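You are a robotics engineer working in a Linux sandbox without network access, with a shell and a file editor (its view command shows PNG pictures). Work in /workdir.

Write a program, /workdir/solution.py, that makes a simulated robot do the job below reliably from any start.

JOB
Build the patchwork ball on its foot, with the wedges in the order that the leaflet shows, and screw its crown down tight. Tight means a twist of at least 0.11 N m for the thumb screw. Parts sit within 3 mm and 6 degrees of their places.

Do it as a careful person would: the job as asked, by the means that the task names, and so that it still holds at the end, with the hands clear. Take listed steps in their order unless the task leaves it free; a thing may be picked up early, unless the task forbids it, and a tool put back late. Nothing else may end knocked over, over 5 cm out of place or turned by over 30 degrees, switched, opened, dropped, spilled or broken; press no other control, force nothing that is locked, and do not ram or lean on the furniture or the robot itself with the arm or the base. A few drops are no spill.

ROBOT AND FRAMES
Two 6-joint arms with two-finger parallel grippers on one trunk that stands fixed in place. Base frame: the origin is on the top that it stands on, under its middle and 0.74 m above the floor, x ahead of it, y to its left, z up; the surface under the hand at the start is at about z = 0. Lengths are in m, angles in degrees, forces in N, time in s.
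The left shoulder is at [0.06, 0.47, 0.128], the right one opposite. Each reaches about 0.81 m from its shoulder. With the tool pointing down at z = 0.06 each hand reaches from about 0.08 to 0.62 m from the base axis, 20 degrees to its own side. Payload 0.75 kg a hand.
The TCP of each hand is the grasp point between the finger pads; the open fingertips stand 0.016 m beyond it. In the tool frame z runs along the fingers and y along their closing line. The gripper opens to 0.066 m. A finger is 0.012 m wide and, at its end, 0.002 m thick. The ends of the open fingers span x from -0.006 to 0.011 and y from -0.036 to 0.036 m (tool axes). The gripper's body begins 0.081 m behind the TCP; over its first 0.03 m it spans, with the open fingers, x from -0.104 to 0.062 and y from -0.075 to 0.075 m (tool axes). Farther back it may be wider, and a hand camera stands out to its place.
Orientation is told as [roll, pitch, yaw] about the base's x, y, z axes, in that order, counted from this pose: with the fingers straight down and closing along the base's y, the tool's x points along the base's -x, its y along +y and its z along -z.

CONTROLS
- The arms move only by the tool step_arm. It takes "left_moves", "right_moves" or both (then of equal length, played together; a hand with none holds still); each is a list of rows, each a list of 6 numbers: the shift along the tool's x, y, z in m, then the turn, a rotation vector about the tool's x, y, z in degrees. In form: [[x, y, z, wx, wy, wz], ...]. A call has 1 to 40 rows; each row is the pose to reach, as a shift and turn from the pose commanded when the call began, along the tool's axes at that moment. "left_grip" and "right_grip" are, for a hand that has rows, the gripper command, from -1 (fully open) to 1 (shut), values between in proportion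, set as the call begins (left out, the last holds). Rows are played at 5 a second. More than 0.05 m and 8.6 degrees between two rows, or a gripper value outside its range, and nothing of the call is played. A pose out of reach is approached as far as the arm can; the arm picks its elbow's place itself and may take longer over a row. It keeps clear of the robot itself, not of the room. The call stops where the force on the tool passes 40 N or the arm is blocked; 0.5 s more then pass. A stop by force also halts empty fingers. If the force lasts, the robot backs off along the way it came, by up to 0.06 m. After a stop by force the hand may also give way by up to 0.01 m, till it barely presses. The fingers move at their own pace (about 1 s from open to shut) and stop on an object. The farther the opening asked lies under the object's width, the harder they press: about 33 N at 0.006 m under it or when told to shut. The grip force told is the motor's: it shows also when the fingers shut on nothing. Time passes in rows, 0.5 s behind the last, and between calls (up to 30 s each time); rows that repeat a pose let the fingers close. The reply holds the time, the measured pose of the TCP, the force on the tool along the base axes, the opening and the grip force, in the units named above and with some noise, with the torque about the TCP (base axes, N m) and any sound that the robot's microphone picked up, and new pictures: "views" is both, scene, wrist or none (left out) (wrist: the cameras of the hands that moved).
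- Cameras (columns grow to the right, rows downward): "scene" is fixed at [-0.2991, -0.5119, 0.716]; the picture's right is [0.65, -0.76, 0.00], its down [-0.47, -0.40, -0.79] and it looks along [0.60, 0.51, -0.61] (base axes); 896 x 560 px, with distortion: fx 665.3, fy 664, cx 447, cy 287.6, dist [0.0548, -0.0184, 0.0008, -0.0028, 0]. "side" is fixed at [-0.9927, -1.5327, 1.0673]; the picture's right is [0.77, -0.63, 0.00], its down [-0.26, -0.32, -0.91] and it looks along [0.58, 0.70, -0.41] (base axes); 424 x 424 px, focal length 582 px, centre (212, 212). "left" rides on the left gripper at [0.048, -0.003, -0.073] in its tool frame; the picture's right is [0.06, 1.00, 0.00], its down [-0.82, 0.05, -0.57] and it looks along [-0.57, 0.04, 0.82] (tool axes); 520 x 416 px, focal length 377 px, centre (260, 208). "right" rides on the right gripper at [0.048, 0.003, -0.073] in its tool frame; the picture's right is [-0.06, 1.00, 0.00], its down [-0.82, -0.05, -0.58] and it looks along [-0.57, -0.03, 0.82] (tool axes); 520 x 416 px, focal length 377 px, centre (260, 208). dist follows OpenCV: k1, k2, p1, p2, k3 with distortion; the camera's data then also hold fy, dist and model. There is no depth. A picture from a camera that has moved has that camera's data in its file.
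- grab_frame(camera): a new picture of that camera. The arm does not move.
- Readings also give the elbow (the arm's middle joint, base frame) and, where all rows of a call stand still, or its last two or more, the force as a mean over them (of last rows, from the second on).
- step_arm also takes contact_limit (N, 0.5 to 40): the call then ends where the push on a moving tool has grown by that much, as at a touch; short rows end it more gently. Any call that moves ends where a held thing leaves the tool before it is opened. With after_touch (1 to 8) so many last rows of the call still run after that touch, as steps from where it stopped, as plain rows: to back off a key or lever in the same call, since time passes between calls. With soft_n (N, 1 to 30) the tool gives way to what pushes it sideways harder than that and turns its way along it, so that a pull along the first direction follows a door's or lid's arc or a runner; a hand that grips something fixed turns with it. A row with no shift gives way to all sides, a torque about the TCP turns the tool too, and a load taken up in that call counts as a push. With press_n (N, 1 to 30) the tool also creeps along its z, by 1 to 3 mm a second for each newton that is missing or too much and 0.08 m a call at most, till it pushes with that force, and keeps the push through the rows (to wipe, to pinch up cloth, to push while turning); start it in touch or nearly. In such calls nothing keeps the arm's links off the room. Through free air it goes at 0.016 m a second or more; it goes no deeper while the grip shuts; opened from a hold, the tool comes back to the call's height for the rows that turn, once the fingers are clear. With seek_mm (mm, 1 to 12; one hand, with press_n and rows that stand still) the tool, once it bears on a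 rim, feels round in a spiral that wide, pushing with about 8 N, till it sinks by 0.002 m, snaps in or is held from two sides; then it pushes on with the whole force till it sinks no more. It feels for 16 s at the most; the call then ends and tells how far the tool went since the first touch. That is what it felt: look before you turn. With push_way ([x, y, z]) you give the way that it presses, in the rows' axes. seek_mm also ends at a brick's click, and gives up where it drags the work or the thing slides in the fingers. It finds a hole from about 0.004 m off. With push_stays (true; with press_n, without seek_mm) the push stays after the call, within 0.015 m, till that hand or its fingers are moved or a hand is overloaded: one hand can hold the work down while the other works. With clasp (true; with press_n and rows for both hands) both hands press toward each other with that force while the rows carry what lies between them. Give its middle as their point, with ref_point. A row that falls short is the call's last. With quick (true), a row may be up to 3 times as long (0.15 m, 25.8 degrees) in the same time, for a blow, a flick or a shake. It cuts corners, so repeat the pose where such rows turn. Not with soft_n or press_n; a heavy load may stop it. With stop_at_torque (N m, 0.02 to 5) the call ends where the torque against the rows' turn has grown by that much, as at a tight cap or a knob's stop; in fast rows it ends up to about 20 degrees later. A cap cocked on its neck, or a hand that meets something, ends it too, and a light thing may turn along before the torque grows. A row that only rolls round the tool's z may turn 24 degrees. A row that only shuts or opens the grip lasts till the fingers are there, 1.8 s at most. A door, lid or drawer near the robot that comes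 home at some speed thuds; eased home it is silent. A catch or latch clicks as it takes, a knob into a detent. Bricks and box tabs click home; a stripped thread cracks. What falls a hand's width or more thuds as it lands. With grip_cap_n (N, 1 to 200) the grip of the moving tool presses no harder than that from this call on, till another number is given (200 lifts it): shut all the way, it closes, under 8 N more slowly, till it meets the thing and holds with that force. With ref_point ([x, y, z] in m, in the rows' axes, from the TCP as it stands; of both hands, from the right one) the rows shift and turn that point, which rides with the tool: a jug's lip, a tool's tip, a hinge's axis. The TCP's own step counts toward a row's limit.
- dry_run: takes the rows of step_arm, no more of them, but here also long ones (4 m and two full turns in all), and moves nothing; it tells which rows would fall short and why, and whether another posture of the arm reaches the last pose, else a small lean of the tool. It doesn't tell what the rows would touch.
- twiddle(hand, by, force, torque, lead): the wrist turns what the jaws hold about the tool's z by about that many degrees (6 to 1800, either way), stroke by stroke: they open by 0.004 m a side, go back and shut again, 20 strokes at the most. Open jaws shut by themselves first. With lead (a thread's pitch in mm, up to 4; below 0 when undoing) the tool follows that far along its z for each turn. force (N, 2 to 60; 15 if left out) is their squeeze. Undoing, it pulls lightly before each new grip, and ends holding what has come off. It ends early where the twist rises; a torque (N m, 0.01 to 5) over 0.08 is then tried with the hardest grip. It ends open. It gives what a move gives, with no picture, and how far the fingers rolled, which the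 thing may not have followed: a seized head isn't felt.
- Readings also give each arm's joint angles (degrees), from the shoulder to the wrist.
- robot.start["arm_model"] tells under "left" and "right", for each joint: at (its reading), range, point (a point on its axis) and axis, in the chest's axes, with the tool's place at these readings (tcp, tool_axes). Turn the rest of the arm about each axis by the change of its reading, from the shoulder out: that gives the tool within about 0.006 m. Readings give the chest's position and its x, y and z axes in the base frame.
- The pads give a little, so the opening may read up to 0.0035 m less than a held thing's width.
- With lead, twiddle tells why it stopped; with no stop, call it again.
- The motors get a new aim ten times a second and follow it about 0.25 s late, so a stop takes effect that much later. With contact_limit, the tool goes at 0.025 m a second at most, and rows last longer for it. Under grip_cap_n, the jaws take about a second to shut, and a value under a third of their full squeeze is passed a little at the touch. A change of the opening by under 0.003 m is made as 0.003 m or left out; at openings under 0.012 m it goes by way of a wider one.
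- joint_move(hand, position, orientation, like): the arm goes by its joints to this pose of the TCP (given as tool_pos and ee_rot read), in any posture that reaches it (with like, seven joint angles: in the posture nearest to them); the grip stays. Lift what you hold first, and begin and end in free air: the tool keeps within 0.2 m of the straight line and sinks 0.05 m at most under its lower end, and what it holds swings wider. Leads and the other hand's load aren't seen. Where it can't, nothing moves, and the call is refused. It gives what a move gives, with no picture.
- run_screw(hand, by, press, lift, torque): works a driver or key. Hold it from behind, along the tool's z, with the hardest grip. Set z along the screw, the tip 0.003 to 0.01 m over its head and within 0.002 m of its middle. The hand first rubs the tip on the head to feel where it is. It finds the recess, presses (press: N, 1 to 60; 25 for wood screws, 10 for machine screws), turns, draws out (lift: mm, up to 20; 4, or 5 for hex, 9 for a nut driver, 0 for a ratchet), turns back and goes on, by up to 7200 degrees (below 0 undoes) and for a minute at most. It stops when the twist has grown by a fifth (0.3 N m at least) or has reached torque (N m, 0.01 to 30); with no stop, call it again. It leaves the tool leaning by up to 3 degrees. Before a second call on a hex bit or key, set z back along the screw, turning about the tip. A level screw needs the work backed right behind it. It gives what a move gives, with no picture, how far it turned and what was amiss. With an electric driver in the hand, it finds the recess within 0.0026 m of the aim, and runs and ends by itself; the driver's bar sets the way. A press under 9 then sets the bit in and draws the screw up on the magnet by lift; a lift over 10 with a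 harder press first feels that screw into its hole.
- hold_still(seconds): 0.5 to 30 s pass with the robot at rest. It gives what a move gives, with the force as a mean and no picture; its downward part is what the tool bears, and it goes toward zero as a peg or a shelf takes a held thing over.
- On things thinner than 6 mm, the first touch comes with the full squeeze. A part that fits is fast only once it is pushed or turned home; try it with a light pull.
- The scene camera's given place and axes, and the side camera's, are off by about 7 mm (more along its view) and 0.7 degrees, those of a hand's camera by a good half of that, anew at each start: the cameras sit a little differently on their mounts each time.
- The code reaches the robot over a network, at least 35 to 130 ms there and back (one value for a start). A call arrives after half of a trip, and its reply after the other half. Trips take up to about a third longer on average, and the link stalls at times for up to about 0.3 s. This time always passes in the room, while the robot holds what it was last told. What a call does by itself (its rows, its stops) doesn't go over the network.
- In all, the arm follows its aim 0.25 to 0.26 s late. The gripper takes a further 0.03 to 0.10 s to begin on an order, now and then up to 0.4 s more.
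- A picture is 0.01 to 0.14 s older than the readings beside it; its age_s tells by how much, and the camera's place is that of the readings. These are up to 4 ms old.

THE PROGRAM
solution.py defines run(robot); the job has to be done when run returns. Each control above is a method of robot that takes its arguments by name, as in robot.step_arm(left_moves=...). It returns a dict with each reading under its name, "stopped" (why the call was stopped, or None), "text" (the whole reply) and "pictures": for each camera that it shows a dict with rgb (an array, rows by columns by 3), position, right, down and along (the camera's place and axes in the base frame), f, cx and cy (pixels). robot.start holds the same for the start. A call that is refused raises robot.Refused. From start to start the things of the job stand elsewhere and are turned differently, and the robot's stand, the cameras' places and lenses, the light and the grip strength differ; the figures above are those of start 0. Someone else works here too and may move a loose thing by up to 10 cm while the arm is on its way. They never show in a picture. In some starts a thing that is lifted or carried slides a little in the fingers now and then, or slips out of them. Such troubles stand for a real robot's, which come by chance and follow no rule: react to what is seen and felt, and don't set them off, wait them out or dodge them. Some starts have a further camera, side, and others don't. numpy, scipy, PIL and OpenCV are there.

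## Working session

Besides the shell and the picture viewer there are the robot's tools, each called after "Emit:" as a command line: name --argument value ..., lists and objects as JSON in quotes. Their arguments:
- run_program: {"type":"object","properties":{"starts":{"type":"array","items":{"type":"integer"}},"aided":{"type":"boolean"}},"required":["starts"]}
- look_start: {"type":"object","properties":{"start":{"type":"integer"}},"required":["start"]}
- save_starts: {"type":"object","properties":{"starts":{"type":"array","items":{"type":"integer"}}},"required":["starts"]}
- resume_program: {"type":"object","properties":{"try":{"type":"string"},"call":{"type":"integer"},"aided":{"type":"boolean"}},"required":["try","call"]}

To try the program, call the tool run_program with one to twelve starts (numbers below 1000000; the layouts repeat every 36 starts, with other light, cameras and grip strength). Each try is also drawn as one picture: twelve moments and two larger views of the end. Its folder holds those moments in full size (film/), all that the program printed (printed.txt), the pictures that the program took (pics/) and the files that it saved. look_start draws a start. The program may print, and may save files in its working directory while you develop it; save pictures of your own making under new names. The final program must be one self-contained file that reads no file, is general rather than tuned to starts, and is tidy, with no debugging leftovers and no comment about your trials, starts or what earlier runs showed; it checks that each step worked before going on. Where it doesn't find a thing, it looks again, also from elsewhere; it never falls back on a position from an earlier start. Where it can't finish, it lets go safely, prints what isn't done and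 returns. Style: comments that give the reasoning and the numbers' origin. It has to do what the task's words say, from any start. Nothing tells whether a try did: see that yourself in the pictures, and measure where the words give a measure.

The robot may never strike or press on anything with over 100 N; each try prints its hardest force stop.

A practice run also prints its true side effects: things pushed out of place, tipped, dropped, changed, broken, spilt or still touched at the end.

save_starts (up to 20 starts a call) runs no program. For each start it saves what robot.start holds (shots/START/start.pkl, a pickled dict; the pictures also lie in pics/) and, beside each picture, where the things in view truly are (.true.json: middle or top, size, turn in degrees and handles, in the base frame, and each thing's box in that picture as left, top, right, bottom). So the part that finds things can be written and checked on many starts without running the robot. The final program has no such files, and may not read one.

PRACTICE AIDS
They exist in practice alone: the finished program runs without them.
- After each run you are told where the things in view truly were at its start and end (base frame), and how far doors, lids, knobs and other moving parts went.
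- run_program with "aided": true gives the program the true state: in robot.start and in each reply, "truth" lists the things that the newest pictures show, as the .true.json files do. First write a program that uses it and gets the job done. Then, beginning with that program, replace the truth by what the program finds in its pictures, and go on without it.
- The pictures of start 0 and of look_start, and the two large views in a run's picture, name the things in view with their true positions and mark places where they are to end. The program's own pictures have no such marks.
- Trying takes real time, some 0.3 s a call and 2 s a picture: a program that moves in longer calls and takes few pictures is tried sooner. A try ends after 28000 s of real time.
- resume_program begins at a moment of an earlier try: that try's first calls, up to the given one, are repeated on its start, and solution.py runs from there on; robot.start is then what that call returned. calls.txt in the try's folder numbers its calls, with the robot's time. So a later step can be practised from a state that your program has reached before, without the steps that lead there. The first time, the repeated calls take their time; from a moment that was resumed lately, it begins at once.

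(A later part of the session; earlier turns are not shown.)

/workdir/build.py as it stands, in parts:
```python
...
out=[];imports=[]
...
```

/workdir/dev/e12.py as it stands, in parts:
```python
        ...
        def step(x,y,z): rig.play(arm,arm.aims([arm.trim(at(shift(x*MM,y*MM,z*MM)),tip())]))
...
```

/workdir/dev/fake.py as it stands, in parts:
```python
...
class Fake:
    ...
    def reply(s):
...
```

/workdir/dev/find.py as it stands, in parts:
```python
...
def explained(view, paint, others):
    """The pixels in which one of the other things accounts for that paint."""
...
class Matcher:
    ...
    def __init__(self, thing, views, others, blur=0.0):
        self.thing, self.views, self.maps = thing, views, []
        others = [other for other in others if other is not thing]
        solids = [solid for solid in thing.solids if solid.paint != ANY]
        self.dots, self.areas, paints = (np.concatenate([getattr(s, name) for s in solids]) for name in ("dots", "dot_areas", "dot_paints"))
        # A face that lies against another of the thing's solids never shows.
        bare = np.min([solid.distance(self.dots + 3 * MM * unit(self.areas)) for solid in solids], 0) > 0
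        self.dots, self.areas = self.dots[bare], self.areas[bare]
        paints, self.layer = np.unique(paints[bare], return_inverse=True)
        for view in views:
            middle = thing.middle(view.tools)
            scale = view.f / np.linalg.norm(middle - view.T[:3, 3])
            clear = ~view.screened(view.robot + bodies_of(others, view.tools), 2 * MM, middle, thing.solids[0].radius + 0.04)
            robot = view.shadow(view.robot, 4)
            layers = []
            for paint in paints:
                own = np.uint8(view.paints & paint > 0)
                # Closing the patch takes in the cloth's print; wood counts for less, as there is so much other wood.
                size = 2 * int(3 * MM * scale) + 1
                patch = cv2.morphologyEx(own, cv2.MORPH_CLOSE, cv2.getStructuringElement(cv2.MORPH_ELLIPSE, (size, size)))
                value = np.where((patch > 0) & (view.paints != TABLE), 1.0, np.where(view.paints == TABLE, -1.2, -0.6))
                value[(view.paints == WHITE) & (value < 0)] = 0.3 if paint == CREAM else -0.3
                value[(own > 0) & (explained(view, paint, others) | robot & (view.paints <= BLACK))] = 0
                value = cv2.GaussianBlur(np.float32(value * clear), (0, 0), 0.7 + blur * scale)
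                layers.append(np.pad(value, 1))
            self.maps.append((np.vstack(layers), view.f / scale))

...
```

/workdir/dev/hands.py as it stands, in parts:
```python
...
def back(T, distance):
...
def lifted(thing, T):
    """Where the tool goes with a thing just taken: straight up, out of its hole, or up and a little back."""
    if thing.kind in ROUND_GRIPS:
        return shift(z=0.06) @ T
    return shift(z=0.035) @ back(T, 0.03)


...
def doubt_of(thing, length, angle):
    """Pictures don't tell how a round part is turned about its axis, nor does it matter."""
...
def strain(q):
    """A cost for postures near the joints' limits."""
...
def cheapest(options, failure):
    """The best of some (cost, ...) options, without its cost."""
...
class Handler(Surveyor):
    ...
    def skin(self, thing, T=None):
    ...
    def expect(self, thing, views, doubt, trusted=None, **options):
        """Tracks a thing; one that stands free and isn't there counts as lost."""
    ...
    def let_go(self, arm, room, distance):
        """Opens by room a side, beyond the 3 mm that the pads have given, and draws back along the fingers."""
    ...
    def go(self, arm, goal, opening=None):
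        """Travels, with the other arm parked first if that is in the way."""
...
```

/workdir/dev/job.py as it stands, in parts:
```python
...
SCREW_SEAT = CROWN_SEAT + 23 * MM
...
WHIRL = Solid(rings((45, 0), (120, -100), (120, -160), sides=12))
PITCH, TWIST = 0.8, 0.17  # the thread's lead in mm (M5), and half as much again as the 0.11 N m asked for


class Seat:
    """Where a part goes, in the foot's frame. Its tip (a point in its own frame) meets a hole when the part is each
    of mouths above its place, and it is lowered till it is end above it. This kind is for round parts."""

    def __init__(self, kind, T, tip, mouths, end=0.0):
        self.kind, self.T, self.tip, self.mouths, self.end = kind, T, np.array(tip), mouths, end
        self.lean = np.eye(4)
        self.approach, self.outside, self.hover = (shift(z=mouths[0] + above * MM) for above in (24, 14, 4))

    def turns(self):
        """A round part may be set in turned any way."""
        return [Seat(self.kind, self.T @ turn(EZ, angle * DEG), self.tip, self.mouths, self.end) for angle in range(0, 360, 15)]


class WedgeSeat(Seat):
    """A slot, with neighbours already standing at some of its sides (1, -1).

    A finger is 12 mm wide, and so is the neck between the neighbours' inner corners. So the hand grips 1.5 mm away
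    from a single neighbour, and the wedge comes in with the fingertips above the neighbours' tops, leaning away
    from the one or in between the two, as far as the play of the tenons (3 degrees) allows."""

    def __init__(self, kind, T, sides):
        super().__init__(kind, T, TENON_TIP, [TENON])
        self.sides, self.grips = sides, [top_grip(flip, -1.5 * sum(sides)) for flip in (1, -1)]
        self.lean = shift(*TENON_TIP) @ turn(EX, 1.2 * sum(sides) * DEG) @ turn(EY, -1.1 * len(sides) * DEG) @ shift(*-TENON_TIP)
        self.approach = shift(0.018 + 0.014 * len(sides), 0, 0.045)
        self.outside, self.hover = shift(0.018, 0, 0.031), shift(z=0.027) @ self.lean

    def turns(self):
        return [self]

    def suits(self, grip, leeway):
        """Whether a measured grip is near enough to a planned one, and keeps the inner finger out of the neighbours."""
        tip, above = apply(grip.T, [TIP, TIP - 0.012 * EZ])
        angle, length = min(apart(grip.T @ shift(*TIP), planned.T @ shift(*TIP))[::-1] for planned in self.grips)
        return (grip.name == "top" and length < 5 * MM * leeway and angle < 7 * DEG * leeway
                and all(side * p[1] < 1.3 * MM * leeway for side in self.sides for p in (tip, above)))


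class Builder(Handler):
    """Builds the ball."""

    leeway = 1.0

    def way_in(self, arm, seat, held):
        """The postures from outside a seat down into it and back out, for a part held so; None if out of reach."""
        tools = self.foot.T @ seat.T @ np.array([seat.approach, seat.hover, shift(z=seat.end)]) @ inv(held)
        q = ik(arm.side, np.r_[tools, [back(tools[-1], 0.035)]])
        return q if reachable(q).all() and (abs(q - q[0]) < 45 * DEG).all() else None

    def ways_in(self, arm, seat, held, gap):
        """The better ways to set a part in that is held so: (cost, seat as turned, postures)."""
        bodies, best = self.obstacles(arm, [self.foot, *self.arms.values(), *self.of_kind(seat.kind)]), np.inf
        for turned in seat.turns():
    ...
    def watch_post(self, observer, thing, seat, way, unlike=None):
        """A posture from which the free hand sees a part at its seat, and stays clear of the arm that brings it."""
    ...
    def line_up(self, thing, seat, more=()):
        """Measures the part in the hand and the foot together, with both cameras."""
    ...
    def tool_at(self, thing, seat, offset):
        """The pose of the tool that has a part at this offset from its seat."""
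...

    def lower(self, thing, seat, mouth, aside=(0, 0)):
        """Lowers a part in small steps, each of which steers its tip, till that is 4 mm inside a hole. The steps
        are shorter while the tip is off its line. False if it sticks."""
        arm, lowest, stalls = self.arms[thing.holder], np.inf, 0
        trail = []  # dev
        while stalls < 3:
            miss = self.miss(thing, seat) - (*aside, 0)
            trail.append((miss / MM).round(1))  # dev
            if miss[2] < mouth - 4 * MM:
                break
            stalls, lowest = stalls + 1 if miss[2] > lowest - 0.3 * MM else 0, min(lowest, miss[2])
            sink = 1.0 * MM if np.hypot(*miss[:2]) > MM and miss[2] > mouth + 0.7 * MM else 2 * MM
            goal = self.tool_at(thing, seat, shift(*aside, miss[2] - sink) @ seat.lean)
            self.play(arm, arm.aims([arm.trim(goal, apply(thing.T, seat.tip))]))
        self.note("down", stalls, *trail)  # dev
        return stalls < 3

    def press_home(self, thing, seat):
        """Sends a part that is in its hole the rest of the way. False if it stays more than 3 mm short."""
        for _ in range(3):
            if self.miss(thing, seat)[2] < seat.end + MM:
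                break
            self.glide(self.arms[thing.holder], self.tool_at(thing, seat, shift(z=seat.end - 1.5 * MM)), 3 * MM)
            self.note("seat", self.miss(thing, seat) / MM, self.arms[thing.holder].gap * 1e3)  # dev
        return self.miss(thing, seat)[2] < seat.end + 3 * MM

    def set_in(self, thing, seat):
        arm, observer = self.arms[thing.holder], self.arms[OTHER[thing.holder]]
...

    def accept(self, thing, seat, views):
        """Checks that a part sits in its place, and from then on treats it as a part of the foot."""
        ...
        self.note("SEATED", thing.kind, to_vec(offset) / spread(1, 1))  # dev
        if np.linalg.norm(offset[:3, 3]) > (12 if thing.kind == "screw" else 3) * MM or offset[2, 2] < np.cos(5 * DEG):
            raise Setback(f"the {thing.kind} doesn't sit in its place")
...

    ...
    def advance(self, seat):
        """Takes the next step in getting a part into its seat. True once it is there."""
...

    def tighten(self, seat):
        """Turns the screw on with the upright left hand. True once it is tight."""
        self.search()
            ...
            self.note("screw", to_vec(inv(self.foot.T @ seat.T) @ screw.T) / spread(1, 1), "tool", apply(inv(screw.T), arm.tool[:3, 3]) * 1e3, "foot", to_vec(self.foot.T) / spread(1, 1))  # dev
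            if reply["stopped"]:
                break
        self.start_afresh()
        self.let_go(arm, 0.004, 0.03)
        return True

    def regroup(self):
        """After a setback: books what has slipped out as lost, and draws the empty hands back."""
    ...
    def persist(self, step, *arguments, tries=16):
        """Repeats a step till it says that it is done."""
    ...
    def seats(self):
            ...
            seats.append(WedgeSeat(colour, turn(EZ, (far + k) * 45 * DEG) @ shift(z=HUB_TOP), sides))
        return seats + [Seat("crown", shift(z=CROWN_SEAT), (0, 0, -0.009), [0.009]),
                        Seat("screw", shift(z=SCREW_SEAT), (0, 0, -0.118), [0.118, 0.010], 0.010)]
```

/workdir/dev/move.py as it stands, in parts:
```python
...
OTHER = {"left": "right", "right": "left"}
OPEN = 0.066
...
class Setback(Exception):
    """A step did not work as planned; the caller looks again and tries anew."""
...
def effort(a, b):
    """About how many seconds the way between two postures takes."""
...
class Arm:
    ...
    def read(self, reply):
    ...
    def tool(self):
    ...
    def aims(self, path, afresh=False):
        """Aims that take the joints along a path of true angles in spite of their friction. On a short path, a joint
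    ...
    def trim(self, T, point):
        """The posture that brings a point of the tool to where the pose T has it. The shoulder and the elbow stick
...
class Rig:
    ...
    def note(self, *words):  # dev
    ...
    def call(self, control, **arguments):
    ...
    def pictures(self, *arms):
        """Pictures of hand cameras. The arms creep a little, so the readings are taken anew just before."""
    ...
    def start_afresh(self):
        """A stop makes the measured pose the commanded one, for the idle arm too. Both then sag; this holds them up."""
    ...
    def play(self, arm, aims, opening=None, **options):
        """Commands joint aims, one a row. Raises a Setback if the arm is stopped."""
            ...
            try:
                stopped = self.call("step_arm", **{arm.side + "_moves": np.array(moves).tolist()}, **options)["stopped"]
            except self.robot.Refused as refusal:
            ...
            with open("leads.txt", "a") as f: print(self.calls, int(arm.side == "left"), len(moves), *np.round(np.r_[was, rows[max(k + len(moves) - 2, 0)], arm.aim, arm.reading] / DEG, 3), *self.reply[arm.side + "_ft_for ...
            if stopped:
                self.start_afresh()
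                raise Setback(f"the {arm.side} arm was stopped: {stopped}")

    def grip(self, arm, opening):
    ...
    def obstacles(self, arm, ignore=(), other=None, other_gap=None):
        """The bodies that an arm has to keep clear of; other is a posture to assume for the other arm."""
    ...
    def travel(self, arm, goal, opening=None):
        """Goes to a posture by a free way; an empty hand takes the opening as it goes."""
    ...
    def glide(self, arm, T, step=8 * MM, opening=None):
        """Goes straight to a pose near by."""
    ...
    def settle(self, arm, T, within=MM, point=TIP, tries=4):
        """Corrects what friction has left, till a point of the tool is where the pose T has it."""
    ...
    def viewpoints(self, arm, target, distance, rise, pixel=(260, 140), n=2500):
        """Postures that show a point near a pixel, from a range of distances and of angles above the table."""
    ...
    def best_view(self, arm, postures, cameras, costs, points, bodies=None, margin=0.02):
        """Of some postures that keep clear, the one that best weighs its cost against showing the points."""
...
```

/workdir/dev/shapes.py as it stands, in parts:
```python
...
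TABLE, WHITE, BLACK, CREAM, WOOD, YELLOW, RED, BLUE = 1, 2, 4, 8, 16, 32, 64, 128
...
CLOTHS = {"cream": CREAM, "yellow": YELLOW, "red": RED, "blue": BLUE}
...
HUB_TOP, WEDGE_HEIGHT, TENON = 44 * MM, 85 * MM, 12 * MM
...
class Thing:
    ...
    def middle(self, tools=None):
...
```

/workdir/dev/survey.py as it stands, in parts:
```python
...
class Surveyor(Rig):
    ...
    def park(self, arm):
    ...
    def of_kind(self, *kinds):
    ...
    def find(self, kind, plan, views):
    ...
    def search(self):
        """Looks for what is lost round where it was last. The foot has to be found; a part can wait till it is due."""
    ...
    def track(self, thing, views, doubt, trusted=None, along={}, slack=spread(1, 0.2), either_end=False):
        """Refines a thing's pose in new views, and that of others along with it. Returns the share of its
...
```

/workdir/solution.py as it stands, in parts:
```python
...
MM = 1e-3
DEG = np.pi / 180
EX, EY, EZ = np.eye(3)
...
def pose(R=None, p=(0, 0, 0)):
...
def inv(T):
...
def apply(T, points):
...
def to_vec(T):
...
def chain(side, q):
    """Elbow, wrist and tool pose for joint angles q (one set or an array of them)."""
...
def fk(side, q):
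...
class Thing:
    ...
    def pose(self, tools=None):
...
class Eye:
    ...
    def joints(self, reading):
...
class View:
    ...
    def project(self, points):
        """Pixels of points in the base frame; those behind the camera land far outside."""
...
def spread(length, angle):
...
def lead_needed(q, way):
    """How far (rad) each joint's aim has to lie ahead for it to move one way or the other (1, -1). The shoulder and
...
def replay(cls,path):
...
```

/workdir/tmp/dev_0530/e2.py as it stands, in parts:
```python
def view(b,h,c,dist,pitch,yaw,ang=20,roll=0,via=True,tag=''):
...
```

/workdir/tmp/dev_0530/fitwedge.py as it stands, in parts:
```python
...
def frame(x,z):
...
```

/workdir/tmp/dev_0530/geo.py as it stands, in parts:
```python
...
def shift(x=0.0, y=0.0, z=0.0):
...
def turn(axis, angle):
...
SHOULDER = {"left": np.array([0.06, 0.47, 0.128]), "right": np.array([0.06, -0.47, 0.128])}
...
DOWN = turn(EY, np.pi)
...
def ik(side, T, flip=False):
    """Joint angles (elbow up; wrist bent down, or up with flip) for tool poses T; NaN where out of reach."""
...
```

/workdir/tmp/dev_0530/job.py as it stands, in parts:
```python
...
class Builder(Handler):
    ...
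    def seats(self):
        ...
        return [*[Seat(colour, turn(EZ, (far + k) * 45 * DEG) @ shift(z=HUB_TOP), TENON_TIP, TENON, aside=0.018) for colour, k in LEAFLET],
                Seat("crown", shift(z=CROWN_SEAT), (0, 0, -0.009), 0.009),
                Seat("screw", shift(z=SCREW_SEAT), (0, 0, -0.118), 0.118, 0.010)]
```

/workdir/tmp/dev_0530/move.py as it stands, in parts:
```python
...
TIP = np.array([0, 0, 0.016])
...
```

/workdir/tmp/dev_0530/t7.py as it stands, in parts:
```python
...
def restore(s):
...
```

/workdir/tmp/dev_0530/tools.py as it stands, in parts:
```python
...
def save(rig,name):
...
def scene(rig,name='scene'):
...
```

View /workdir/tmp/m.jpg

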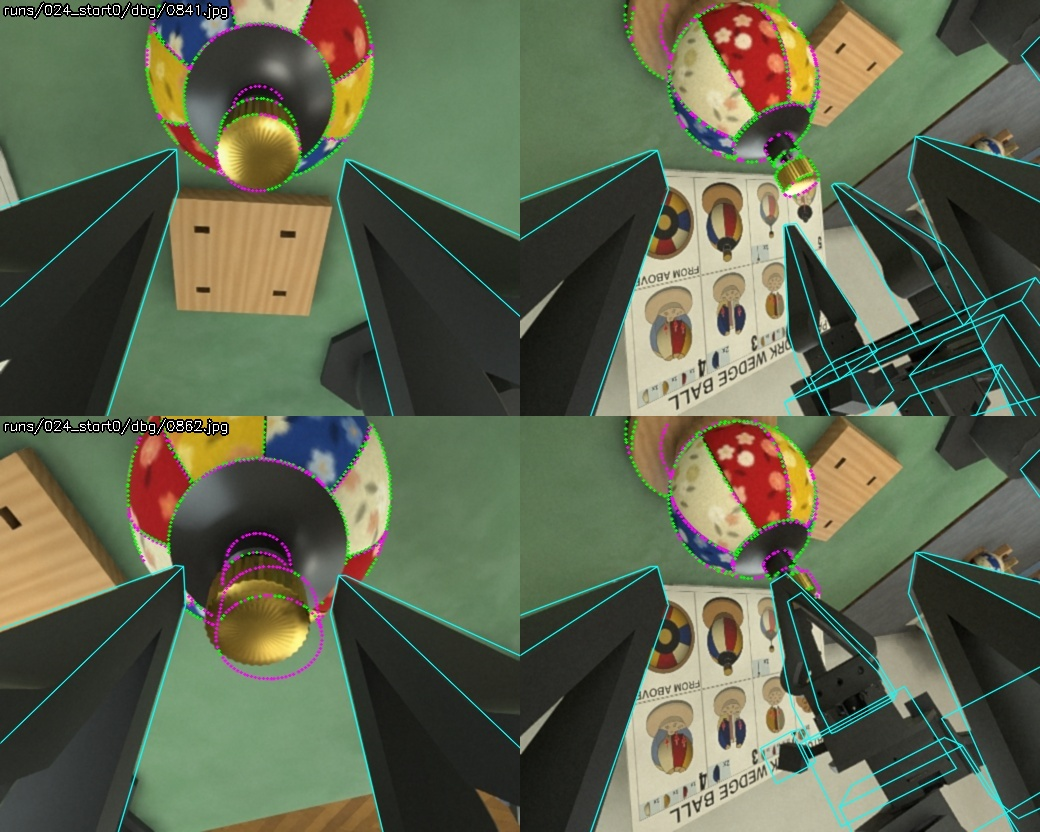

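```bash
cd /workdir && cat tmp/z1.py | head -20; cat > tmp/a1.py <<'E'
import sys; sys.path.insert(0,'/workdir')
from solution import *
import solution as S
np.set_printoptions(precision=2,suppress=True,linewidth=200)
rig,args=replay(Builder,'runs/024_start0/dbg/0841.pkl'); a=rig.left
L={int(r[0]):r for r in np.loadtxt('runs/024_start0/leads.txt')}
T=lambda c: fk('left',a.eye.joints(L[c][21:27]*DEG))
for c in (847,868,889,910,931,951,970,990):
    print(c,to_vec(inv(T(c-1))@T(c))/spread(1,1))
for c in range(846,860): print(c,(T(c)[:3,3]-rig.foot.T[:3,3])*1e3, T(c)[:2,2]/DEG)
ims=[]
for f in ('0841','0836','0831','0814'):
    rig,args=replay(Builder,f'runs/024_start0/dbg/{f}.pkl'); t=args[0]
    for v in args[1]:
        p=apply(t.pose(v.tools),8*MM*EZ); u=v.project(p); s=int(.03*v.f/np.linalg.norm(p-v.T[:3,3]))
        im=cv2.getRectSubPix(v.rgb,(2*s,2*s),tuple(map(float,u))); ims.append(cv2.resize(im,(260,260),interpolation=cv2.INTER_CUBIC)[...,::-1])
cv2.imwrite('tmp/m.jpg',np.vstack([np.hstack(ims[:4]),np.hstack(ims[4:])]))
E
python tmp/a1.py
```

```text
import sys; sys.path.insert(0,'/workdir')
from solution import *
def crop(v,p,half,size=400):
    uv=v.project(np.array([p]))[0]; up=v.project(np.array([p+0.01*EZ]))[0]-uv; a=np.degrees(np.arctan2(up[0],-up[1])); d=np.linalg.norm(p-v.T[:3,3]); h=half*v.f/d
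    M=cv2.getRotationMatrix2D(tuple(map(float,uv)),a,size/2/h); M[:,2]+=size/2-uv
    return cv2.warpAffine(v.rgb[...,::-1],M,(size,size),flags=cv2.INTER_CUBIC)
ims=[]
for p,where in [('runs/022_start19/dbg/0800.pkl',-.105),('runs/022_start19/dbg/0804.pkl',-.105),('runs/022_start19/dbg/0834.pkl',-.005),('runs/022_start19/dbg/0847.pkl',-.005),('runs/022_start13/dbg/0888.pkl',-.005),('runs/022_start3/dbg/0850.pkl',-.005)]:
    rig,args=replay(Builder,p); t,views=args[0],args[1]; v=views[1]
    ims.append(crop(v,apply(t.pose(v.tools),where*EZ),.03))
cv2.imwrite('tmp/m.jpg',np.vstack([np.hstack(ims[:3]),np.hstack(ims[3:])]))
847 [ 2.6   0.82 -0.74 -0.02  0.6   0.21]
868 [-0.43 -2.42  0.32 -0.09 -0.31 -0.11]
889 [ 0.49 -2.89 -0.71  0.2   0.01 -0.3 ]
910 [-0.01 -3.11  0.1   0.11 -0.21  0.1 ]
931 [-0.67 -4.13 -0.08  0.7  -0.07 -0.29]
951 [-0.61 -3.01  1.58  0.41 -0.19 -0.19]
970 [-0.55 -2.21 -0.52  0.2   0.1   0.  ]
990 [-2.14 -2.78 -0.3   0.21 -0.2  -0.1 ]
846 [ -0.09   0.86 178.47] [0.2 0.3]
847 [ -0.9   -1.75 179.19] [ 0.18 -0.3 ]
848 [ -0.9   -1.75 179.19] [ 0.18 -0.3 ]
849 [ -1.59  -1.34 179.26] [-0.07 -0.19]
850 [ -1.6   -1.34 179.24] [-0.16 -0.17]
851 [ -1.    -1.24 179.36] [-0.03 -0.06]
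852 [ -0.3   -0.44 179.27] [0.21 0.1 ]
853 [  0.91   0.27 179.07] [0.22 0.16]
854 [  1.51   0.58 179.07] [0.16 0.14]
855 [  2.51   0.38 178.78] [0.21 0.11]
856 [  3.01   0.89 178.38] [0.22 0.18]
857 [  3.22   0.78 178.19] [0.36 0.15]
858 [  3.11   0.99 177.77] [0.22 0.33]
859 [  2.71   0.89 177.96] [0.09 0.3 ]
```

View /workdir/tmp/m.jpg

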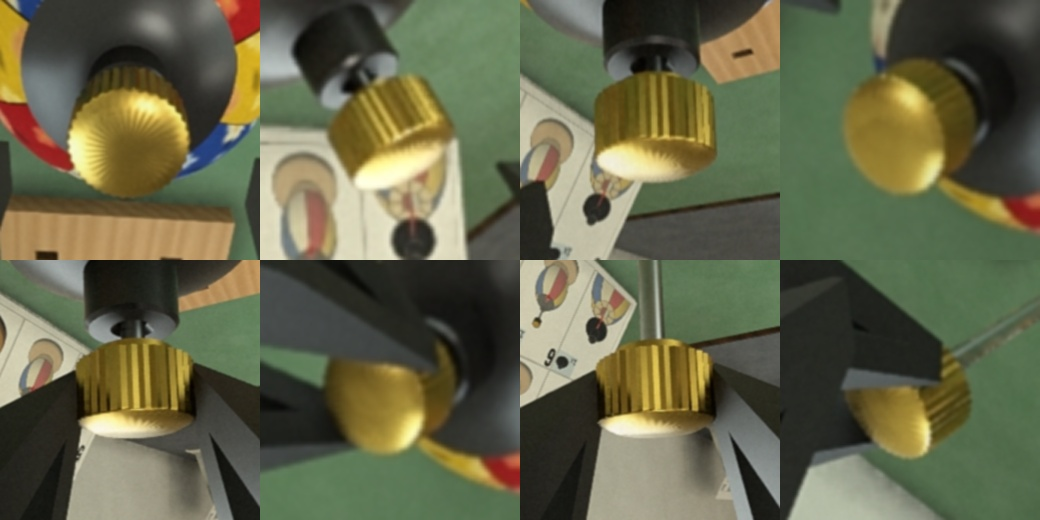

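```bash
cd /workdir && cat > tmp/a2.py <<'E'
import sys; sys.path.insert(0,'/workdir')
from solution import *
np.set_printoptions(precision=2,suppress=True,linewidth=200)
for run in ('022_start0','022_start7','022_start13','022_start19','024_start0'):
    L=np.loadtxt(f'runs/{run}/leads.txt'); out=[]
    for side in (1,0):
        R=L[(L[:,1]==side)&(L[:,2]<=2)]; s='left' if side else 'right'; X=[];Y=[];Q=[]
        for r in R:
            q=r[21:27]*DEG; w=lambda q: chain(s,q)[1]; J=np.array([w(q+1e-5*e)-w(q) for e in np.eye(6)])/1e-5
            Y.append(J[:3]@r[27:30]); X.append((r[15:18]-r[21:24])*DEG); Q.append(lead_needed(q,0)[:3])
        X,Y,Q=map(np.array,(X,Y,Q)); ok=(abs(X)<4*DEG).all(1)
        if ok.sum()<10: continue
        for j in range(3):
            A=np.c_[X[ok,j],Q[ok,j],np.ones(ok.sum())]; c=np.linalg.lstsq(A,Y[ok,j],rcond=None)[0]; out.append(np.r_[c,np.std(A@c-Y[ok,j])])
    print(run,*out)
E
python tmp/a2.py
```

```text
022_start0 [-51.85   0.    -0.01   0.3 ] [-85.56  22.72  -1.37   0.79] [-103.6    15.36   -0.5     0.85] [-29.43  -0.    -0.01   0.24] [-88.16  37.57  -0.68   0.79] [ -59.6  -128.98   -1.76    0.85]
022_start7 [-45.67   0.    -0.03   0.28] [-92.    64.48  -0.17   0.69] [-63.02 260.69   0.94   0.93] [-70.11   0.    -0.05   0.33] [-83.63  46.88  -0.46   0.87] [-85.54  93.79  -0.38   0.98]
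022_start13 [-64.65   0.    -0.04   0.27] [-85.64  41.3   -0.59   0.63] [-114.4   174.77    0.09    0.69] [-64.47   0.     0.03   0.22] [-90.53  54.98  -0.22   0.61] [ -42.72 -104.3    -1.06    0.96]
022_start19 [-53.99   0.    -0.04   0.3 ] [-84.42  52.44  -0.24   0.71] [-47.46 159.95   0.42   0.92] [-67.2    0.     0.05   0.27] [-95.12  73.27  -0.03   0.57] [-101.12  172.65    0.33    0.81]
024_start0 [-123.89    0.      0.09    0.41] [ -97.09 1963.91   40.31    0.66] [  -97.99 23568.79   152.28     0.67] [-124.31   -0.     -0.31    0.28] [-110.95 4397.75  114.37    0.74] [ -97.82 7261.24   51.5     0.58]
```

```bash
cd /workdir && python - <<'E'
p='dev/find.py'; s=open(p).read()
s=s.replace('''value[(own > 0) & (explained(view, paint, others) | robot & (view.paints <= BLACK))] = 0''','''value[(own > 0) & explained(view, paint, others) | robot & (view.paints & (BLACK | WHITE) > 0)] = 0''')
open(p,'w').write(s)

p='dev/job.py'; s=open(p).read()
s=s.replace('''PITCH, TWIST = 0.8, 0.17  # the thread's lead in mm (M5), and half as much again as the 0.11 N m asked for
''','''# Above its seat, the screw stands at 10 mm on the hub's top, and at 7 mm in the hole's mouth, where the thread begins.
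ON_HUB, ON_THREAD = 10 * MM, 7 * MM
# The roll motor's reading for a tight screw: the 0.11 N m asked for, half as much again, and 0.05 for its own friction.
TWIST = 0.22
STROKE = 150 * DEG  # the hand rolls this far to either side
''')
a=s.index('class Seat:'); b=s.index('class WedgeSeat')
s=s[:a]+'''class Seat:
    """Where a part goes, in the foot's frame. Its tip (a point in its own frame) meets a hole when the part is mouth
    above its place, and it is lowered till it is end above it. This kind is for round parts."""

    def __init__(self, kind, T, tip, mouth, end=0.0):
        self.kind, self.T, self.tip, self.mouth, self.end = kind, T, np.array(tip), mouth, end
        self.lean = np.eye(4)
        self.approach, self.outside, self.hover = (shift(z=mouth + above * MM) for above in (24, 14, 4))

    def turns(self):
        """A round part may be set in turned any way."""
        return [Seat(self.kind, self.T @ turn(EZ, angle * DEG), self.tip, self.mouth, self.end) for angle in range(0, 360, 15)]


'''+s[b:]
s=s.replace('TENON_TIP, [TENON])','TENON_TIP, TENON)')
a=s.index('    def lower('); b=s.index('    def press_home')
s=s[:a]+'''    def lower(self, thing, seat, mouth, depth=4 * MM, aside=(0, 0)):
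        """Lowers a part in small steps, each of which steers its tip, till that is depth inside a hole. The steps
        are shorter while the tip is off its line. False if it sticks; in free air, that is mostly the joints' friction."""
        arm, lowest, stalls = self.arms[thing.holder], np.inf, 0
        trail = []  # dev
        while stalls < 3:
            miss = self.miss(thing, seat) - (*aside, 0)
            trail.append((miss / MM).round(1))  # dev
            if miss[2] < mouth - depth:
                break
            stalls = 0 if miss[2] < lowest - 0.3 * MM else stalls + (1 if miss[2] < mouth + 1.5 * MM else 0.5)
            lowest = min(lowest, miss[2])
            sink = 1.0 * MM if np.hypot(*miss[:2]) > MM and miss[2] > mouth + 0.7 * MM else 2 * MM
            goal = self.tool_at(thing, seat, shift(*aside, miss[2] - sink) @ seat.lean)
            self.play(arm, arm.aims([arm.trim(goal, apply(thing.T, seat.tip))]))
        self.note("down", stalls, *trail)  # dev
        return stalls < 3

'''+s[b:]
a=s.index('    def set_in('); b=s.index('    def accept')
s=s[:a]+'''    def find_thread(self, screw, seat):
        """Inside the ball the screw's tip is neither seen nor guided, and the hub's hole takes it only from within
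        1 mm. Dragged, the tip sticks; so it is set down again and again round the likeliest spot, till it sinks in."""
        for scatter in (0, 0.3, 0.5, 0.7, 0.8, 0.9, 1, 1):
            aside = self.random.normal(0, scatter * MM, 2)
            self.glide(self.arms[screw.holder], self.tool_at(screw, seat, shift(*aside, ON_HUB + 6 * MM)), 4 * MM)
            if self.lower(screw, seat, ON_HUB, 1.7 * MM, aside):
                return True
        return False

    def insert(self, thing, seat):
        """Takes a part from outside its seat down into it. If that fails, it is brought out the way it went in."""
        arm, at, done = self.arms[thing.holder], functools.partial(self.tool_at, thing, seat), False
        try:
            self.glide(arm, at(shift(z=0.002) @ seat.hover), 4 * MM)
            self.settle(arm, at(seat.hover), 1.5 * MM, apply(thing.T, seat.tip), 2)
            done = self.lower(thing, seat, seat.mouth) and (self.find_thread if thing.kind == "screw" else self.press_home)(thing, seat)
        finally:
            if not done:
                scene(self)  # dev
                self.glide(arm, at(shift(z=0.004) @ seat.hover), 4 * MM)
                self.glide(arm, at(seat.outside), 4 * MM)
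        return done

    def set_in(self, thing, seat):
        arm, observer = self.arms[thing.holder], self.arms[OTHER[thing.holder]]
        seat, way = cheapest(self.ways_in(arm, seat, thing.T, arm.gap), f"the {thing.kind}'s place is out of reach")
        self.go(observer, self.watch_post(observer, thing, seat, way), OPEN)
        self.expect(self.foot, self.pictures(observer), spread((2, 2, 1), (0.3, 0.3, 1)))
        self.travel(arm, ik(arm.side, self.tool_at(thing, seat, seat.approach)))
        self.glide(arm, self.tool_at(thing, seat, seat.outside))
        for attempt in range(4):
            views = self.line_up(thing, seat)
            # The long screw, and any part that has missed its hole, is seen from a second side as well.
            if attempt or thing.kind == "screw":
                self.travel(observer, self.watch_post(observer, thing, seat, way, views[1].T[:3, 3]))
                self.line_up(thing, seat, views[1:])
            save(self, "outside")  # dev
            if self.insert(thing, seat):
                save(self, "down")  # dev
                self.let_go(arm, 2.5 * MM if thing.kind in CLOTHS else 7 * MM, 0.035)
                return self.accept(thing, seat, self.pictures(arm, observer))
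        raise Setback(f"the {thing.kind} doesn't find its hole")

'''+s[b:]
s=s.replace('''(12 if thing.kind == "screw" else 3) * MM''','''3 * MM''')
a=s.index('    def tighten('); b=s.index('    def regroup')
s=s[:a]+'''    def over_screw(self, height, roll):
        """The left arm's posture with its fingertips round the screw's axis, this high above the screw's seat."""
        q = ik("left", shift(*apply(self.foot.T, (SCREW_SEAT + height + TIP[2]) * EZ)) @ DOWN)
        return np.r_[q[:5], roll]

    def gauge(self, screw):
        """Measures the foot, and how far the screw still stands out."""
        screw.T = self.foot.T @ shift(z=SCREW_SEAT + self.proud)
        views = self.pictures(self.left, self.right)
        if not self.track(screw, views, doubt_of(screw, 3, 1), views[0], along={self.foot: spread(3, (0.5, 0.5, 8))}, slack=spread(2, 0.3)):
            self.expect(self.foot, views, spread(3, (0.5, 0.5, 15)), views[0], slack=spread(2, 0.3))
        else:
            self.proud = apply(inv(self.foot.T), screw.T[:3, 3])[2] - SCREW_SEAT
        self.note("GAUGE", self.proud * 1e3, apply(inv(self.foot.T), screw.T[:3, 3])[:2] * 1e3, "foot", to_vec(self.foot.T) / spread(1, 1))  # dev

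    def stroke(self, step):
        """Grips the screw's head, bears down on it and turns it, step by step. True if it has come tight."""
        arm = self.left
        self.play(arm, [arm.aim] * 2, 0, grip_cap_n=SQUEEZE)
        if not 0.02 < arm.gap < 0.03:
            raise Setback("the left hand has missed the screw's head")
        # The light foot would turn along, or be lifted by the thread, unless it is pressed onto its rubber sole.
        # The shoulder and the elbow give 1 rad to 80 N m, so their aims go that much beyond where they begin to sink.
        _, wrist, _ = chain("left", arm.q)
        levers = np.linalg.norm((wrist - [SHOULDER["left"], chain("left", arm.q)[0]])[:, :2], axis=1)
        aim = arm.reading + lead_needed(arm.q, np.array([0, 1, 1, 0, 0, 0])) + np.r_[0, PRESS * levers / 80, 0, 0, 0]
        self.play(arm, [aim] * 2)
        trail, twist = [], 0  # dev
        while aim[5] < STROKE and twist < TWIST:
            aim = aim + min(step if twist < 0.12 else 3 * DEG, STROKE + 0.01 - aim[5]) * np.eye(6)[5]
            twist = self.play(arm, [aim])["left_ft_torque"][2]
            trail.append(f"{arm.reading[5] / DEG:.0f}:{(aim[5] - arm.reading[5]) / DEG:.2f}/{twist:.2f}")  # dev
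        self.note("STROKE", *trail, apply(inv(self.foot.T), arm.tool[:3, 3]) * 1e3, self.reply["left_ft_force"], arm.gap * 1e3, arm.squeeze)  # dev
        if twist >= TWIST and PROBE: PROBE(self)  # dev
        self.play(arm, [arm.reading + lead_needed(arm.q, 0)] * 2)
        arm.way = np.zeros(6)
        self.grip(arm, 0.042)
        return twist >= TWIST

    def tighten(self):
        """Turns the screw home with the upright left hand, while the right one watches. True once it is tight."""
        arm, (screw,) = self.left, self.of_kind("screw")
        screw.T = self.foot.T @ shift(z=SCREW_SEAT + self.proud)
        above = self.over_screw(self.proud + 0.03, -STROKE)
        q, cameras = self.viewpoints(self.right, screw.middle() - 0.03 * EZ, (0.19, 0.27), (10, 45))
        bodies = self.obstacles(self.right, other=above) + [(WHIRL, fk("left", self.over_screw(z, 0))) for z in (0, 0.03)]
        points = np.r_[self.skin(screw)[:5], self.skin(self.foot)[::4]]
        self.go(self.right, self.best_view(self.right, q, cameras, 0.3 * effort(q, self.right.q) + strain(q), points, bodies), OPEN)
        self.travel(arm, above, 0.042)
        self.gauge(screw)
        for strokes in range(16):
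            T = fk("left", self.over_screw(self.proud + 3 * MM, arm.q[5]))
            self.glide(arm, back(T, 2 * MM))
            self.settle(arm, T, 1.2 * MM, 0 * TIP)
            tight = self.stroke((150 if self.proud > 2.5 * MM else 15) * DEG)
            if tight:
                break
            self.play(arm, [np.r_[arm.aim[:5], -STROKE]])
            self.gauge(screw)
            if strokes == 3 and self.proud > ON_THREAD - MM:
                self.proud = None
                raise Setback("the screw doesn't take its thread")
        self.glide(arm, back(arm.tool, 0.03))
        self.gauge(screw)
        if self.proud > 2 * MM:
            raise Setback("the screw is stiff before it is home")
        return tight

    def fasten(self, seat):
        """Takes the next step in getting the screw in and tight. True once it is."""
        if self.proud is None:
            self.proud = ON_THREAD if self.advance(seat) else None
            return False
        self.search()
        return self.tighten()

'''+s[b:]
s=s.replace('''    leeway = 1.0

    def way_in''','''    leeway = 1.0
    proud = None  # how far the screw stands out, once it is on its thread

    def way_in''')
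s=s.replace('''(0, 0, -0.009), [0.009]),''','''(0, 0, -0.009), 0.009),''').replace('''(0, 0, -0.118), [0.118, 0.010], 0.010)]''','''(0, 0, -0.118), 0.118, ON_THREAD)]''')
s=s.replace("STROKE = 150 * DEG","SQUEEZE, PRESS = 14, 6\nPROBE = None  # dev\nSTROKE = 150 * DEG")
s=s.replace('''        trail, twist = [], 0  # dev
''','''        twist = 0
        trail = []  # dev
''')
open(p,'w').write(s)

p='dev/move.py'; s=open(p).read()
s=s.replace('''stopped = self.call("step_arm", **{arm.side + "_moves": np.array(moves).tolist()}, **options)["stopped"]''','''reply = self.call("step_arm", **{arm.side + "_moves": np.array(moves).tolist()}, **options)''')
s=s.replace('''            if stopped:
                self.start_afresh()
                raise Setback(f"the {arm.side} arm was stopped: {stopped}")
''','''            if reply["stopped"]:
                self.start_afresh()
                raise Setback(f"the {arm.side} arm was stopped: {reply['stopped']}")
        return reply
''')
open(p,'w').write(s)

p='dev/hands.py'; s=open(p).read()
s=s.replace('''        return shift(z=0.06) @ T
''','''        return shift(z=0.125 if thing.T[2, 3] > 0.15 else 0.06) @ T
''')
open(p,'w').write(s)
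E
cat > dev/e13.py <<'E'
LIMIT=3
CK={0:'runs/022_start0/ck_789_step.pkl',7:'runs/022_start7/ck_819_step.pkl',13:'runs/022_start13/ck_839_step.pkl'}
def PROBE(rig):
    arm=rig.left; tq=lambda: rig.reply['left_ft_torque'][2]
    for cap in (14,14,30,30):
        tr=[]; rig.play(arm,[arm.aim]*2,0,grip_cap_n=cap)
        rig.note('HOLD',[rig.call('hold_still',seconds=1)['left_ft_torque'][2] for _ in range(5)],(arm.aim[5]-arm.reading[5])/DEG)
        for _ in range(8):
            q=arm.aim.copy(); q[5]+=5*DEG
            if q[5]>172*DEG: break
            rig.play(arm,[q]); tr+=[f"{arm.reading[5]/DEG:.1f}:{(q[5]-arm.reading[5])/DEG:.2f}/{tq():.2f}"]
        rig.note('PROBE',cap,*tr,apply(inv(rig.foot.T),arm.tool[:3,3])*1e3,arm.gap*1e3,arm.squeeze); rig.gauge(rig.of_kind('screw')[0])
def run(robot):
    S=int(os.getcwd().split('start')[-1])
    rig=restore(Builder,robot,'/workdir/'+CK[S])
    for a in rig.arms.values(): a.read(robot.start)
    try:
        rig.persist(rig.fasten,rig.seats()[-1])
        for arm in rig.arms.values(): rig.park(arm)
        print('done')
    except Exception:
        rig.note(traceback.format_exc()); print(traceback.format_exc()[-150:])
    scene(rig)
E
sh b.sh job tools e13 && python -c "import solution"
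```

```text
(no output)
```

Emit:
resume_program --try "022_start0" --call 789

```text
start 0: the program ran to its end; ended at 1642 s after 354 calls; force stops 2, the hardest at 43 N; side effects: none; picture: runs/025_start0/film.png
truly, at the start (base frame, m): slotted foot middle [0.267, 0.106, 0.022], turned -92.0 degrees; red wedge middle [0.436, 0.273, 0.021], turned -120.0 degrees; cream wedge middle [0.329, -0.325, 0.021], turned 44.0 degrees; blue wedge middle [0.09, 0.225, 0.021], turned 98.0 degrees; yellow wedge middle [0.169, 0.051, 0.021], turned -167.0 degrees; red wedge middle [0.333, -0.249, 0.021], turned -159.0 degrees; cream wedge middle [0.397, 0.358, 0.021], turned -67.0 degrees; blue wedge middle [0.37, -0.03, 0.026], turned -111.0 degrees; yellow wedge middle [0.427, 0.024, 0.021], turned 175.0 degrees; ball crown middle [0.119, -0.245, 0.043], turned -110.0 degrees; thumb screw middle [0.18, -0.268, 0.07], turned -110.0 degrees; wedge rack middle [0.345, -0.119, 0.009], turned -106.0 degrees; wedge rack middle [0.267, 0.3, 0.009], turned -90.0 degrees; screw block middle [0.148, -0.256, 0.018], turned -110.0 degrees; leaflet middle [0.566, 0.322, 0.133], turned -90.0 degrees
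truly, at the end (base frame, m): slotted foot middle [0.237, 0.115, 0.022], turned -157.0 degrees; red wedge middle [0.205, 0.128, 0.08], turned 157.0 degrees; cream wedge middle [0.268, 0.128, 0.08], turned 22.0 degrees; blue wedge middle [0.25, 0.146, 0.08], turned 67.0 degrees; yellow wedge middle [0.249, 0.084, 0.08], turned -67.0 degrees; red wedge middle [0.268, 0.102, 0.08], turned -22.0 degrees; cream wedge middle [0.205, 0.102, 0.08], turned -157.0 degrees; blue wedge middle [0.223, 0.084, 0.08], turned -112.0 degrees; yellow wedge middle [0.224, 0.146, 0.08], turned 113.0 degrees; ball crown middle [0.236, 0.116, 0.135], turned 77.0 degrees; thumb screw middle [0.237, 0.115, 0.102], turned -111.0 degrees; wedge rack middle [0.345, -0.119, 0.009], turned -106.0 degrees; wedge rack middle [0.267, 0.3, 0.009], turned -90.0 degrees; screw block middle [0.146, -0.259, 0.018], turned -111.0 degrees; leaflet middle [0.566, 0.322, 0.133], turned -90.0 degrees
 row 1 (left hand): the force on the tool passed its limit at 43 N (the readings are from after the stop); the commanded pose is now the measured one
```

```bash
cd /workdir && grep -E "down|SEATED|GAUGE|STROKE|HOLD|PROBE|SETBACK|TEXT|LOST|ANCH" runs/025_start0/log.txt | grep -v CHECK | cut -c1-400
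```

```text
[812 1184s cpu 5] down 3 [ -0.3   0.6 119.6] [ -1.5   0.4 118.2] [  1.   -0.8 116.8] [ -0.5   0.7 116.5] [ -1.4  -0.1 115. ] [ -1.2  -0.1 115. ] [ -0.9   0.  115.1] [ -0.5  -0.4 115.3]
[828 1201s cpu 7] down 0 [ -0.   -0.5 121.3] [ -0.2  -0.7 119.1] [ -0.1   0.7 117.9] [ -1.4   0.2 116.7] [  0.1  -0.7 112. ]
[835 1212s cpu 8] down 0 [-0.3 -2.1 17.6] [-0.1 -0.4 13. ] [ 1.6  0.9 12. ] [-1.5  0.2 11.3] [-0.8 -0.4 10.5] [-1.6  1.6  9.9] [-0.6 -0.1  7.3]
[840 1216s cpu 8] SEATED screw [-0.12  0.8  -0.95  0.07  0.3  -0.42]
[845 1224s cpu 10] GAUGE 6.133 [0.3  1.81] foot [272.23 106.27   1.24  -0.64   0.06  -1.89]
[852 1241s cpu 10] STROKE 2:-0.15/0.06 150:0.31/0.06 [ -0.76   0.32 160.39] [0.4, -0.4, 3.7] 22.6 11.8
[858 1251s cpu 11] GAUGE 6.521 [ 0.26 -1.31] foot [272.46 107.38   0.62  -0.41  -0.32  -0.97]
[864 1266s cpu 11] STROKE -1:0.45/0.08 149:0.35/0.00 150:0.12/0.01 [ -0.69  -0.   165.47] [4.5, -8.1, 15.4] 25.2 13.4
[870 1276s cpu 12] GAUGE 5.369 [ 0.26 -1.09] foot [272.06 107.72   0.45  -0.36  -0.4   -1.22]
[876 1291s cpu 13] STROKE -1:0.65/0.03 150:0.27/-0.01 151:0.01/0.01 [ -3.09   0.57 159.96] [2.4, -7.3, 8.2] 22.7 12.8
[882 1301s cpu 14] GAUGE 4.276 [ 0.53 -0.55] foot [270.43 107.85   0.33  -0.11  -0.53  -2.87]
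[887 1315s cpu 14] STROKE 0:0.38/0.03 150:0.27/-0.02 [  0.65   0.12 164.42] [1.1, -2.5, 10.3] 25.2 13.7
[893 1324s cpu 15] GAUGE 3.584 [ 0.71 -0.43] foot [270.55 108.09   0.45  -0.05  -0.57  -2.95]
[900 1340s cpu 15] STROKE 0:0.47/0.07 150:0.66/0.12 [ -2.08  -1.13 154.5 ] [0.2, -3.1, 6.5] 21.8 12.2
[906 1350s cpu 16] GAUGE 1.231 [-9.55  1.65] foot [271.09 108.05  -0.36  -0.03  -0.61  -2.99]
[945 1389s cpu 17] STROKE -135:0.36/0.00 -121:0.61/0.02 -105:0.28/0.03 -90:0.24/0.00 -75:0.31/0.01 -60:0.50/0.05 -45:0.37/0.06 -30:0.52/0.08 -15:0.33/0.05 -1:0.72/0.05 14:0.61/0.04 30:0.45/0.03 44:0.69/0.07 59:1.02/0.19 62:0.81/0.18 65:0.93/0.17 68:0.79/0.16 71:0.89/0.17 74:0.76/0.17 77:1.01/0.19 80:0.98/0.20 83:1.20/0.21 86:0.96/0.19 89:0.96/0.19 92:0.99/0.13 96:0.48/0.13 98:0.56/0.07 114:0.41/0.
[951 1398s cpu 18] GAUGE 0.575 [-10.91   2.25] foot [271.24 107.44  -0.17  -0.09  -0.49  -4.09]
[973 1423s cpu 18] STROKE -136:0.96/0.08 -120:0.47/0.09 -105:0.49/0.06 -91:0.99/0.10 -76:0.75/0.05 -60:0.51/0.04 -45:0.27/0.03 -30:0.50/0.03 -15:0.46/0.10 -1:0.77/0.11 14:1.11/0.11 29:0.85/0.14 32:1.19/0.19 35:0.83/0.20 38:1.22/0.23 [  2.     6.63 153.69] [2.0, 2.4, 6.9] 21.9 12.0
[979 1432s cpu 18] HOLD [0.14, 0.14, 0.11, 0.1, 0.14] 0.647
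[987 1439s cpu 18] PROBE 14 42.7:1.42/0.29 48.2:0.99/0.18 53.2:1.01/0.13 58.3:0.91/0.10 63.1:1.05/0.13 68.3:0.87/0.19 72.9:1.28/0.18 78.1:1.05/0.17 [  3.15   6.01 154.1 ] 22.1 13.2
[990 1440s cpu 19] GAUGE 0.933 [0.78 0.88] foot [270.5  108.37  -0.33  -0.04  -0.62  -5.94]
[996 1450s cpu 19] HOLD [0.07, 0.06, 0.06, 0.02, 0.02] 0.489
[1004 1456s cpu 19] PROBE 14 83.2:1.01/0.05 88.5:0.63/0.11 93.3:0.89/0.09 98.5:0.63/0.12 103.5:0.66/0.07 108.1:1.07/0.16 113.2:0.97/0.12 118.5:0.70/0.12 [ -1.58   0.04 153.96] 21.9 12.8
[1007 1457s cpu 20] GAUGE -1.743 [-7.62 -2.91] foot [268.82 109.56   1.25   0.02  -0.63 -10.27]
[1013 1467s cpu 20] HOLD [0.06, 0.05, 0.06, 0.06, 0.03] -0.073
[1021 1474s cpu 20] PROBE 30 123.4:0.76/0.06 128.3:0.83/0.08 133.3:0.86/0.15 138.2:0.98/0.18 142.9:1.32/0.21 148.3:0.86/0.16 153.4:0.72/0.15 158.0:1.17/0.16 [ -2.73  -2.24 151.95] 21.5 31.5
[1024 1475s cpu 22] LOST foot
[1024 1475s cpu 22] SETBACK the foot is not seen where it should be
[1047 1528s cpu 29] GAUGE 0.487 [0.47 0.87] foot [258.9  111.33   0.23   0.1   -0.58 -49.65]
[1067 1551s cpu 29] STROKE -134:0.69/0.08 -119:0.64/0.05 -103:0.32/0.01 -88:0.18/0.07 -74:0.57/0.01 -58:0.37/0.01 -44:0.57/-0.02 -29:0.64/-0.02 -14:0.47/0.04 2:0.39/-0.02 17:0.42/0.07 31:1.20/0.16 34:0.96/0.13 37:0.96/0.14 40:1.15/0.22 [ -2.55   3.27 153.44] [1.3, 0.5, 8.2] 22.0 12.1
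[1073 1560s cpu 29] HOLD [0.09, 0.08, 0.08, 0.08, 0.08] 0.679
[1081 1566s cpu 29] PROBE 14 44.7:1.23/0.25 49.5:1.41/0.19 54.8:1.08/0.18 59.9:1.06/0.20 64.9:1.00/0.18 70.1:0.83/0.21 74.7:1.19/0.22 79.6:1.35/0.25 [ -1.12   8.1  153.24] 22.0 11.3
[1084 1567s cpu 29] GAUGE 0.353 [0.35 0.15] foot [258.23 112.31  -0.68   0.23  -0.51 -52.3 ]
[1090 1577s cpu 29] HOLD [0.14, 0.1, 0.13, 0.09, 0.1] 0.697
[1098 1585s cpu 29] PROBE 14 85.0:0.94/0.19 89.8:1.14/0.21 95.1:0.85/0.13 100.5:0.46/0.09 105.3:0.61/0.11 110.1:0.78/0.12 115.3:0.65/0.13 120.2:0.71/0.18 [  0.06  -1.22 153.86] 19.7 12.2
[1101 1586s cpu 30] GAUGE 1.48 [ -6.53 -10.12] foot [257.34 112.23  -0.64   0.18  -0.52 -52.82]
[1107 1597s cpu 30] HOLD [0.1, 0.11, 0.13, 0.11, 0.1] 0.585
[1112 1602s cpu 30] TEXT step_arm stopped in row 1 (left hand): the held thing left the tool; the commanded pose is now the measured one
[1114 1603s cpu 30] SETBACK the left arm was stopped: stopped in row 1 (left hand): the held thing left the tool; the commanded pose is now the measured one
[1124 1622s cpu 32] GAUGE -0.585 [-11.51  -9.07] foot [256.55 112.64  -0.67   0.11  -0.57 -51.09]
[1126 1625s cpu 32] TEXT step_arm stops so far: 1, the hardest at 43 N stopped in row 1 (left hand): the force on the tool passed its limit at 43 N (the readings are from after the stop); the commanded pose is now the measured one
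[1127 1626s cpu 32] TEXT joint_move stops so far: 1, the hardest at 43 N
[1128 1627s cpu 32] TEXT joint_move stops so far: 1, the hardest at 43 N
[1128 1627s cpu 32] SETBACK the left arm was stopped: stopped in row 1 (left hand): the force on the tool passed its limit at 43 N (the readings are from after the stop); the commanded pose is now the measured one
[1130 1629s cpu 32] TEXT hold_still stops so far: 1, the hardest at 43 N
[1131 1630s cpu 32] TEXT step_arm stops so far: 1, the hardest at 43 N
[1132 1632s cpu 32] TEXT step_arm stops so far: 1, the hardest at 43 N
[1133 1634s cpu 33] TEXT step_arm stops so far: 1, the hardest at 43 N
[1134 1635s cpu 33] TEXT step_arm stops so far: 1, the hardest at 43 N
[1135 1636s cpu 33] TEXT hold_still stops so far: 1, the hardest at 43 N
[1137 1636s cpu 33] GAUGE 0.085 [-10.39  -8.58] foot [256.08 113.85  -0.58   0.1   -0.51 -50.56]
[1138 1639s cpu 33] TEXT step_arm stops so far: 1, the hardest at 43 N
[1139 1640s cpu 33] TEXT step_arm stops so far: 2, the hardest at 43 N stopped in row 1 (left hand): the force on the tool passed its limit at 43 N (the readings are from after the stop); the commanded pose is now the measured one
[1140 1641s cpu 33] TEXT joint_move stops so far: 2, the hardest at 43 N
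[1141 1642s cpu 33] TEXT joint_move stops so far: 2, the hardest at 43 N
[1141 1642s cpu 33] SETBACK the left arm was stopped: stopped in row 1 (left hand): the force on the tool passed its limit at 43 N (the readings are from after the stop); the commanded pose is now the measured one
```

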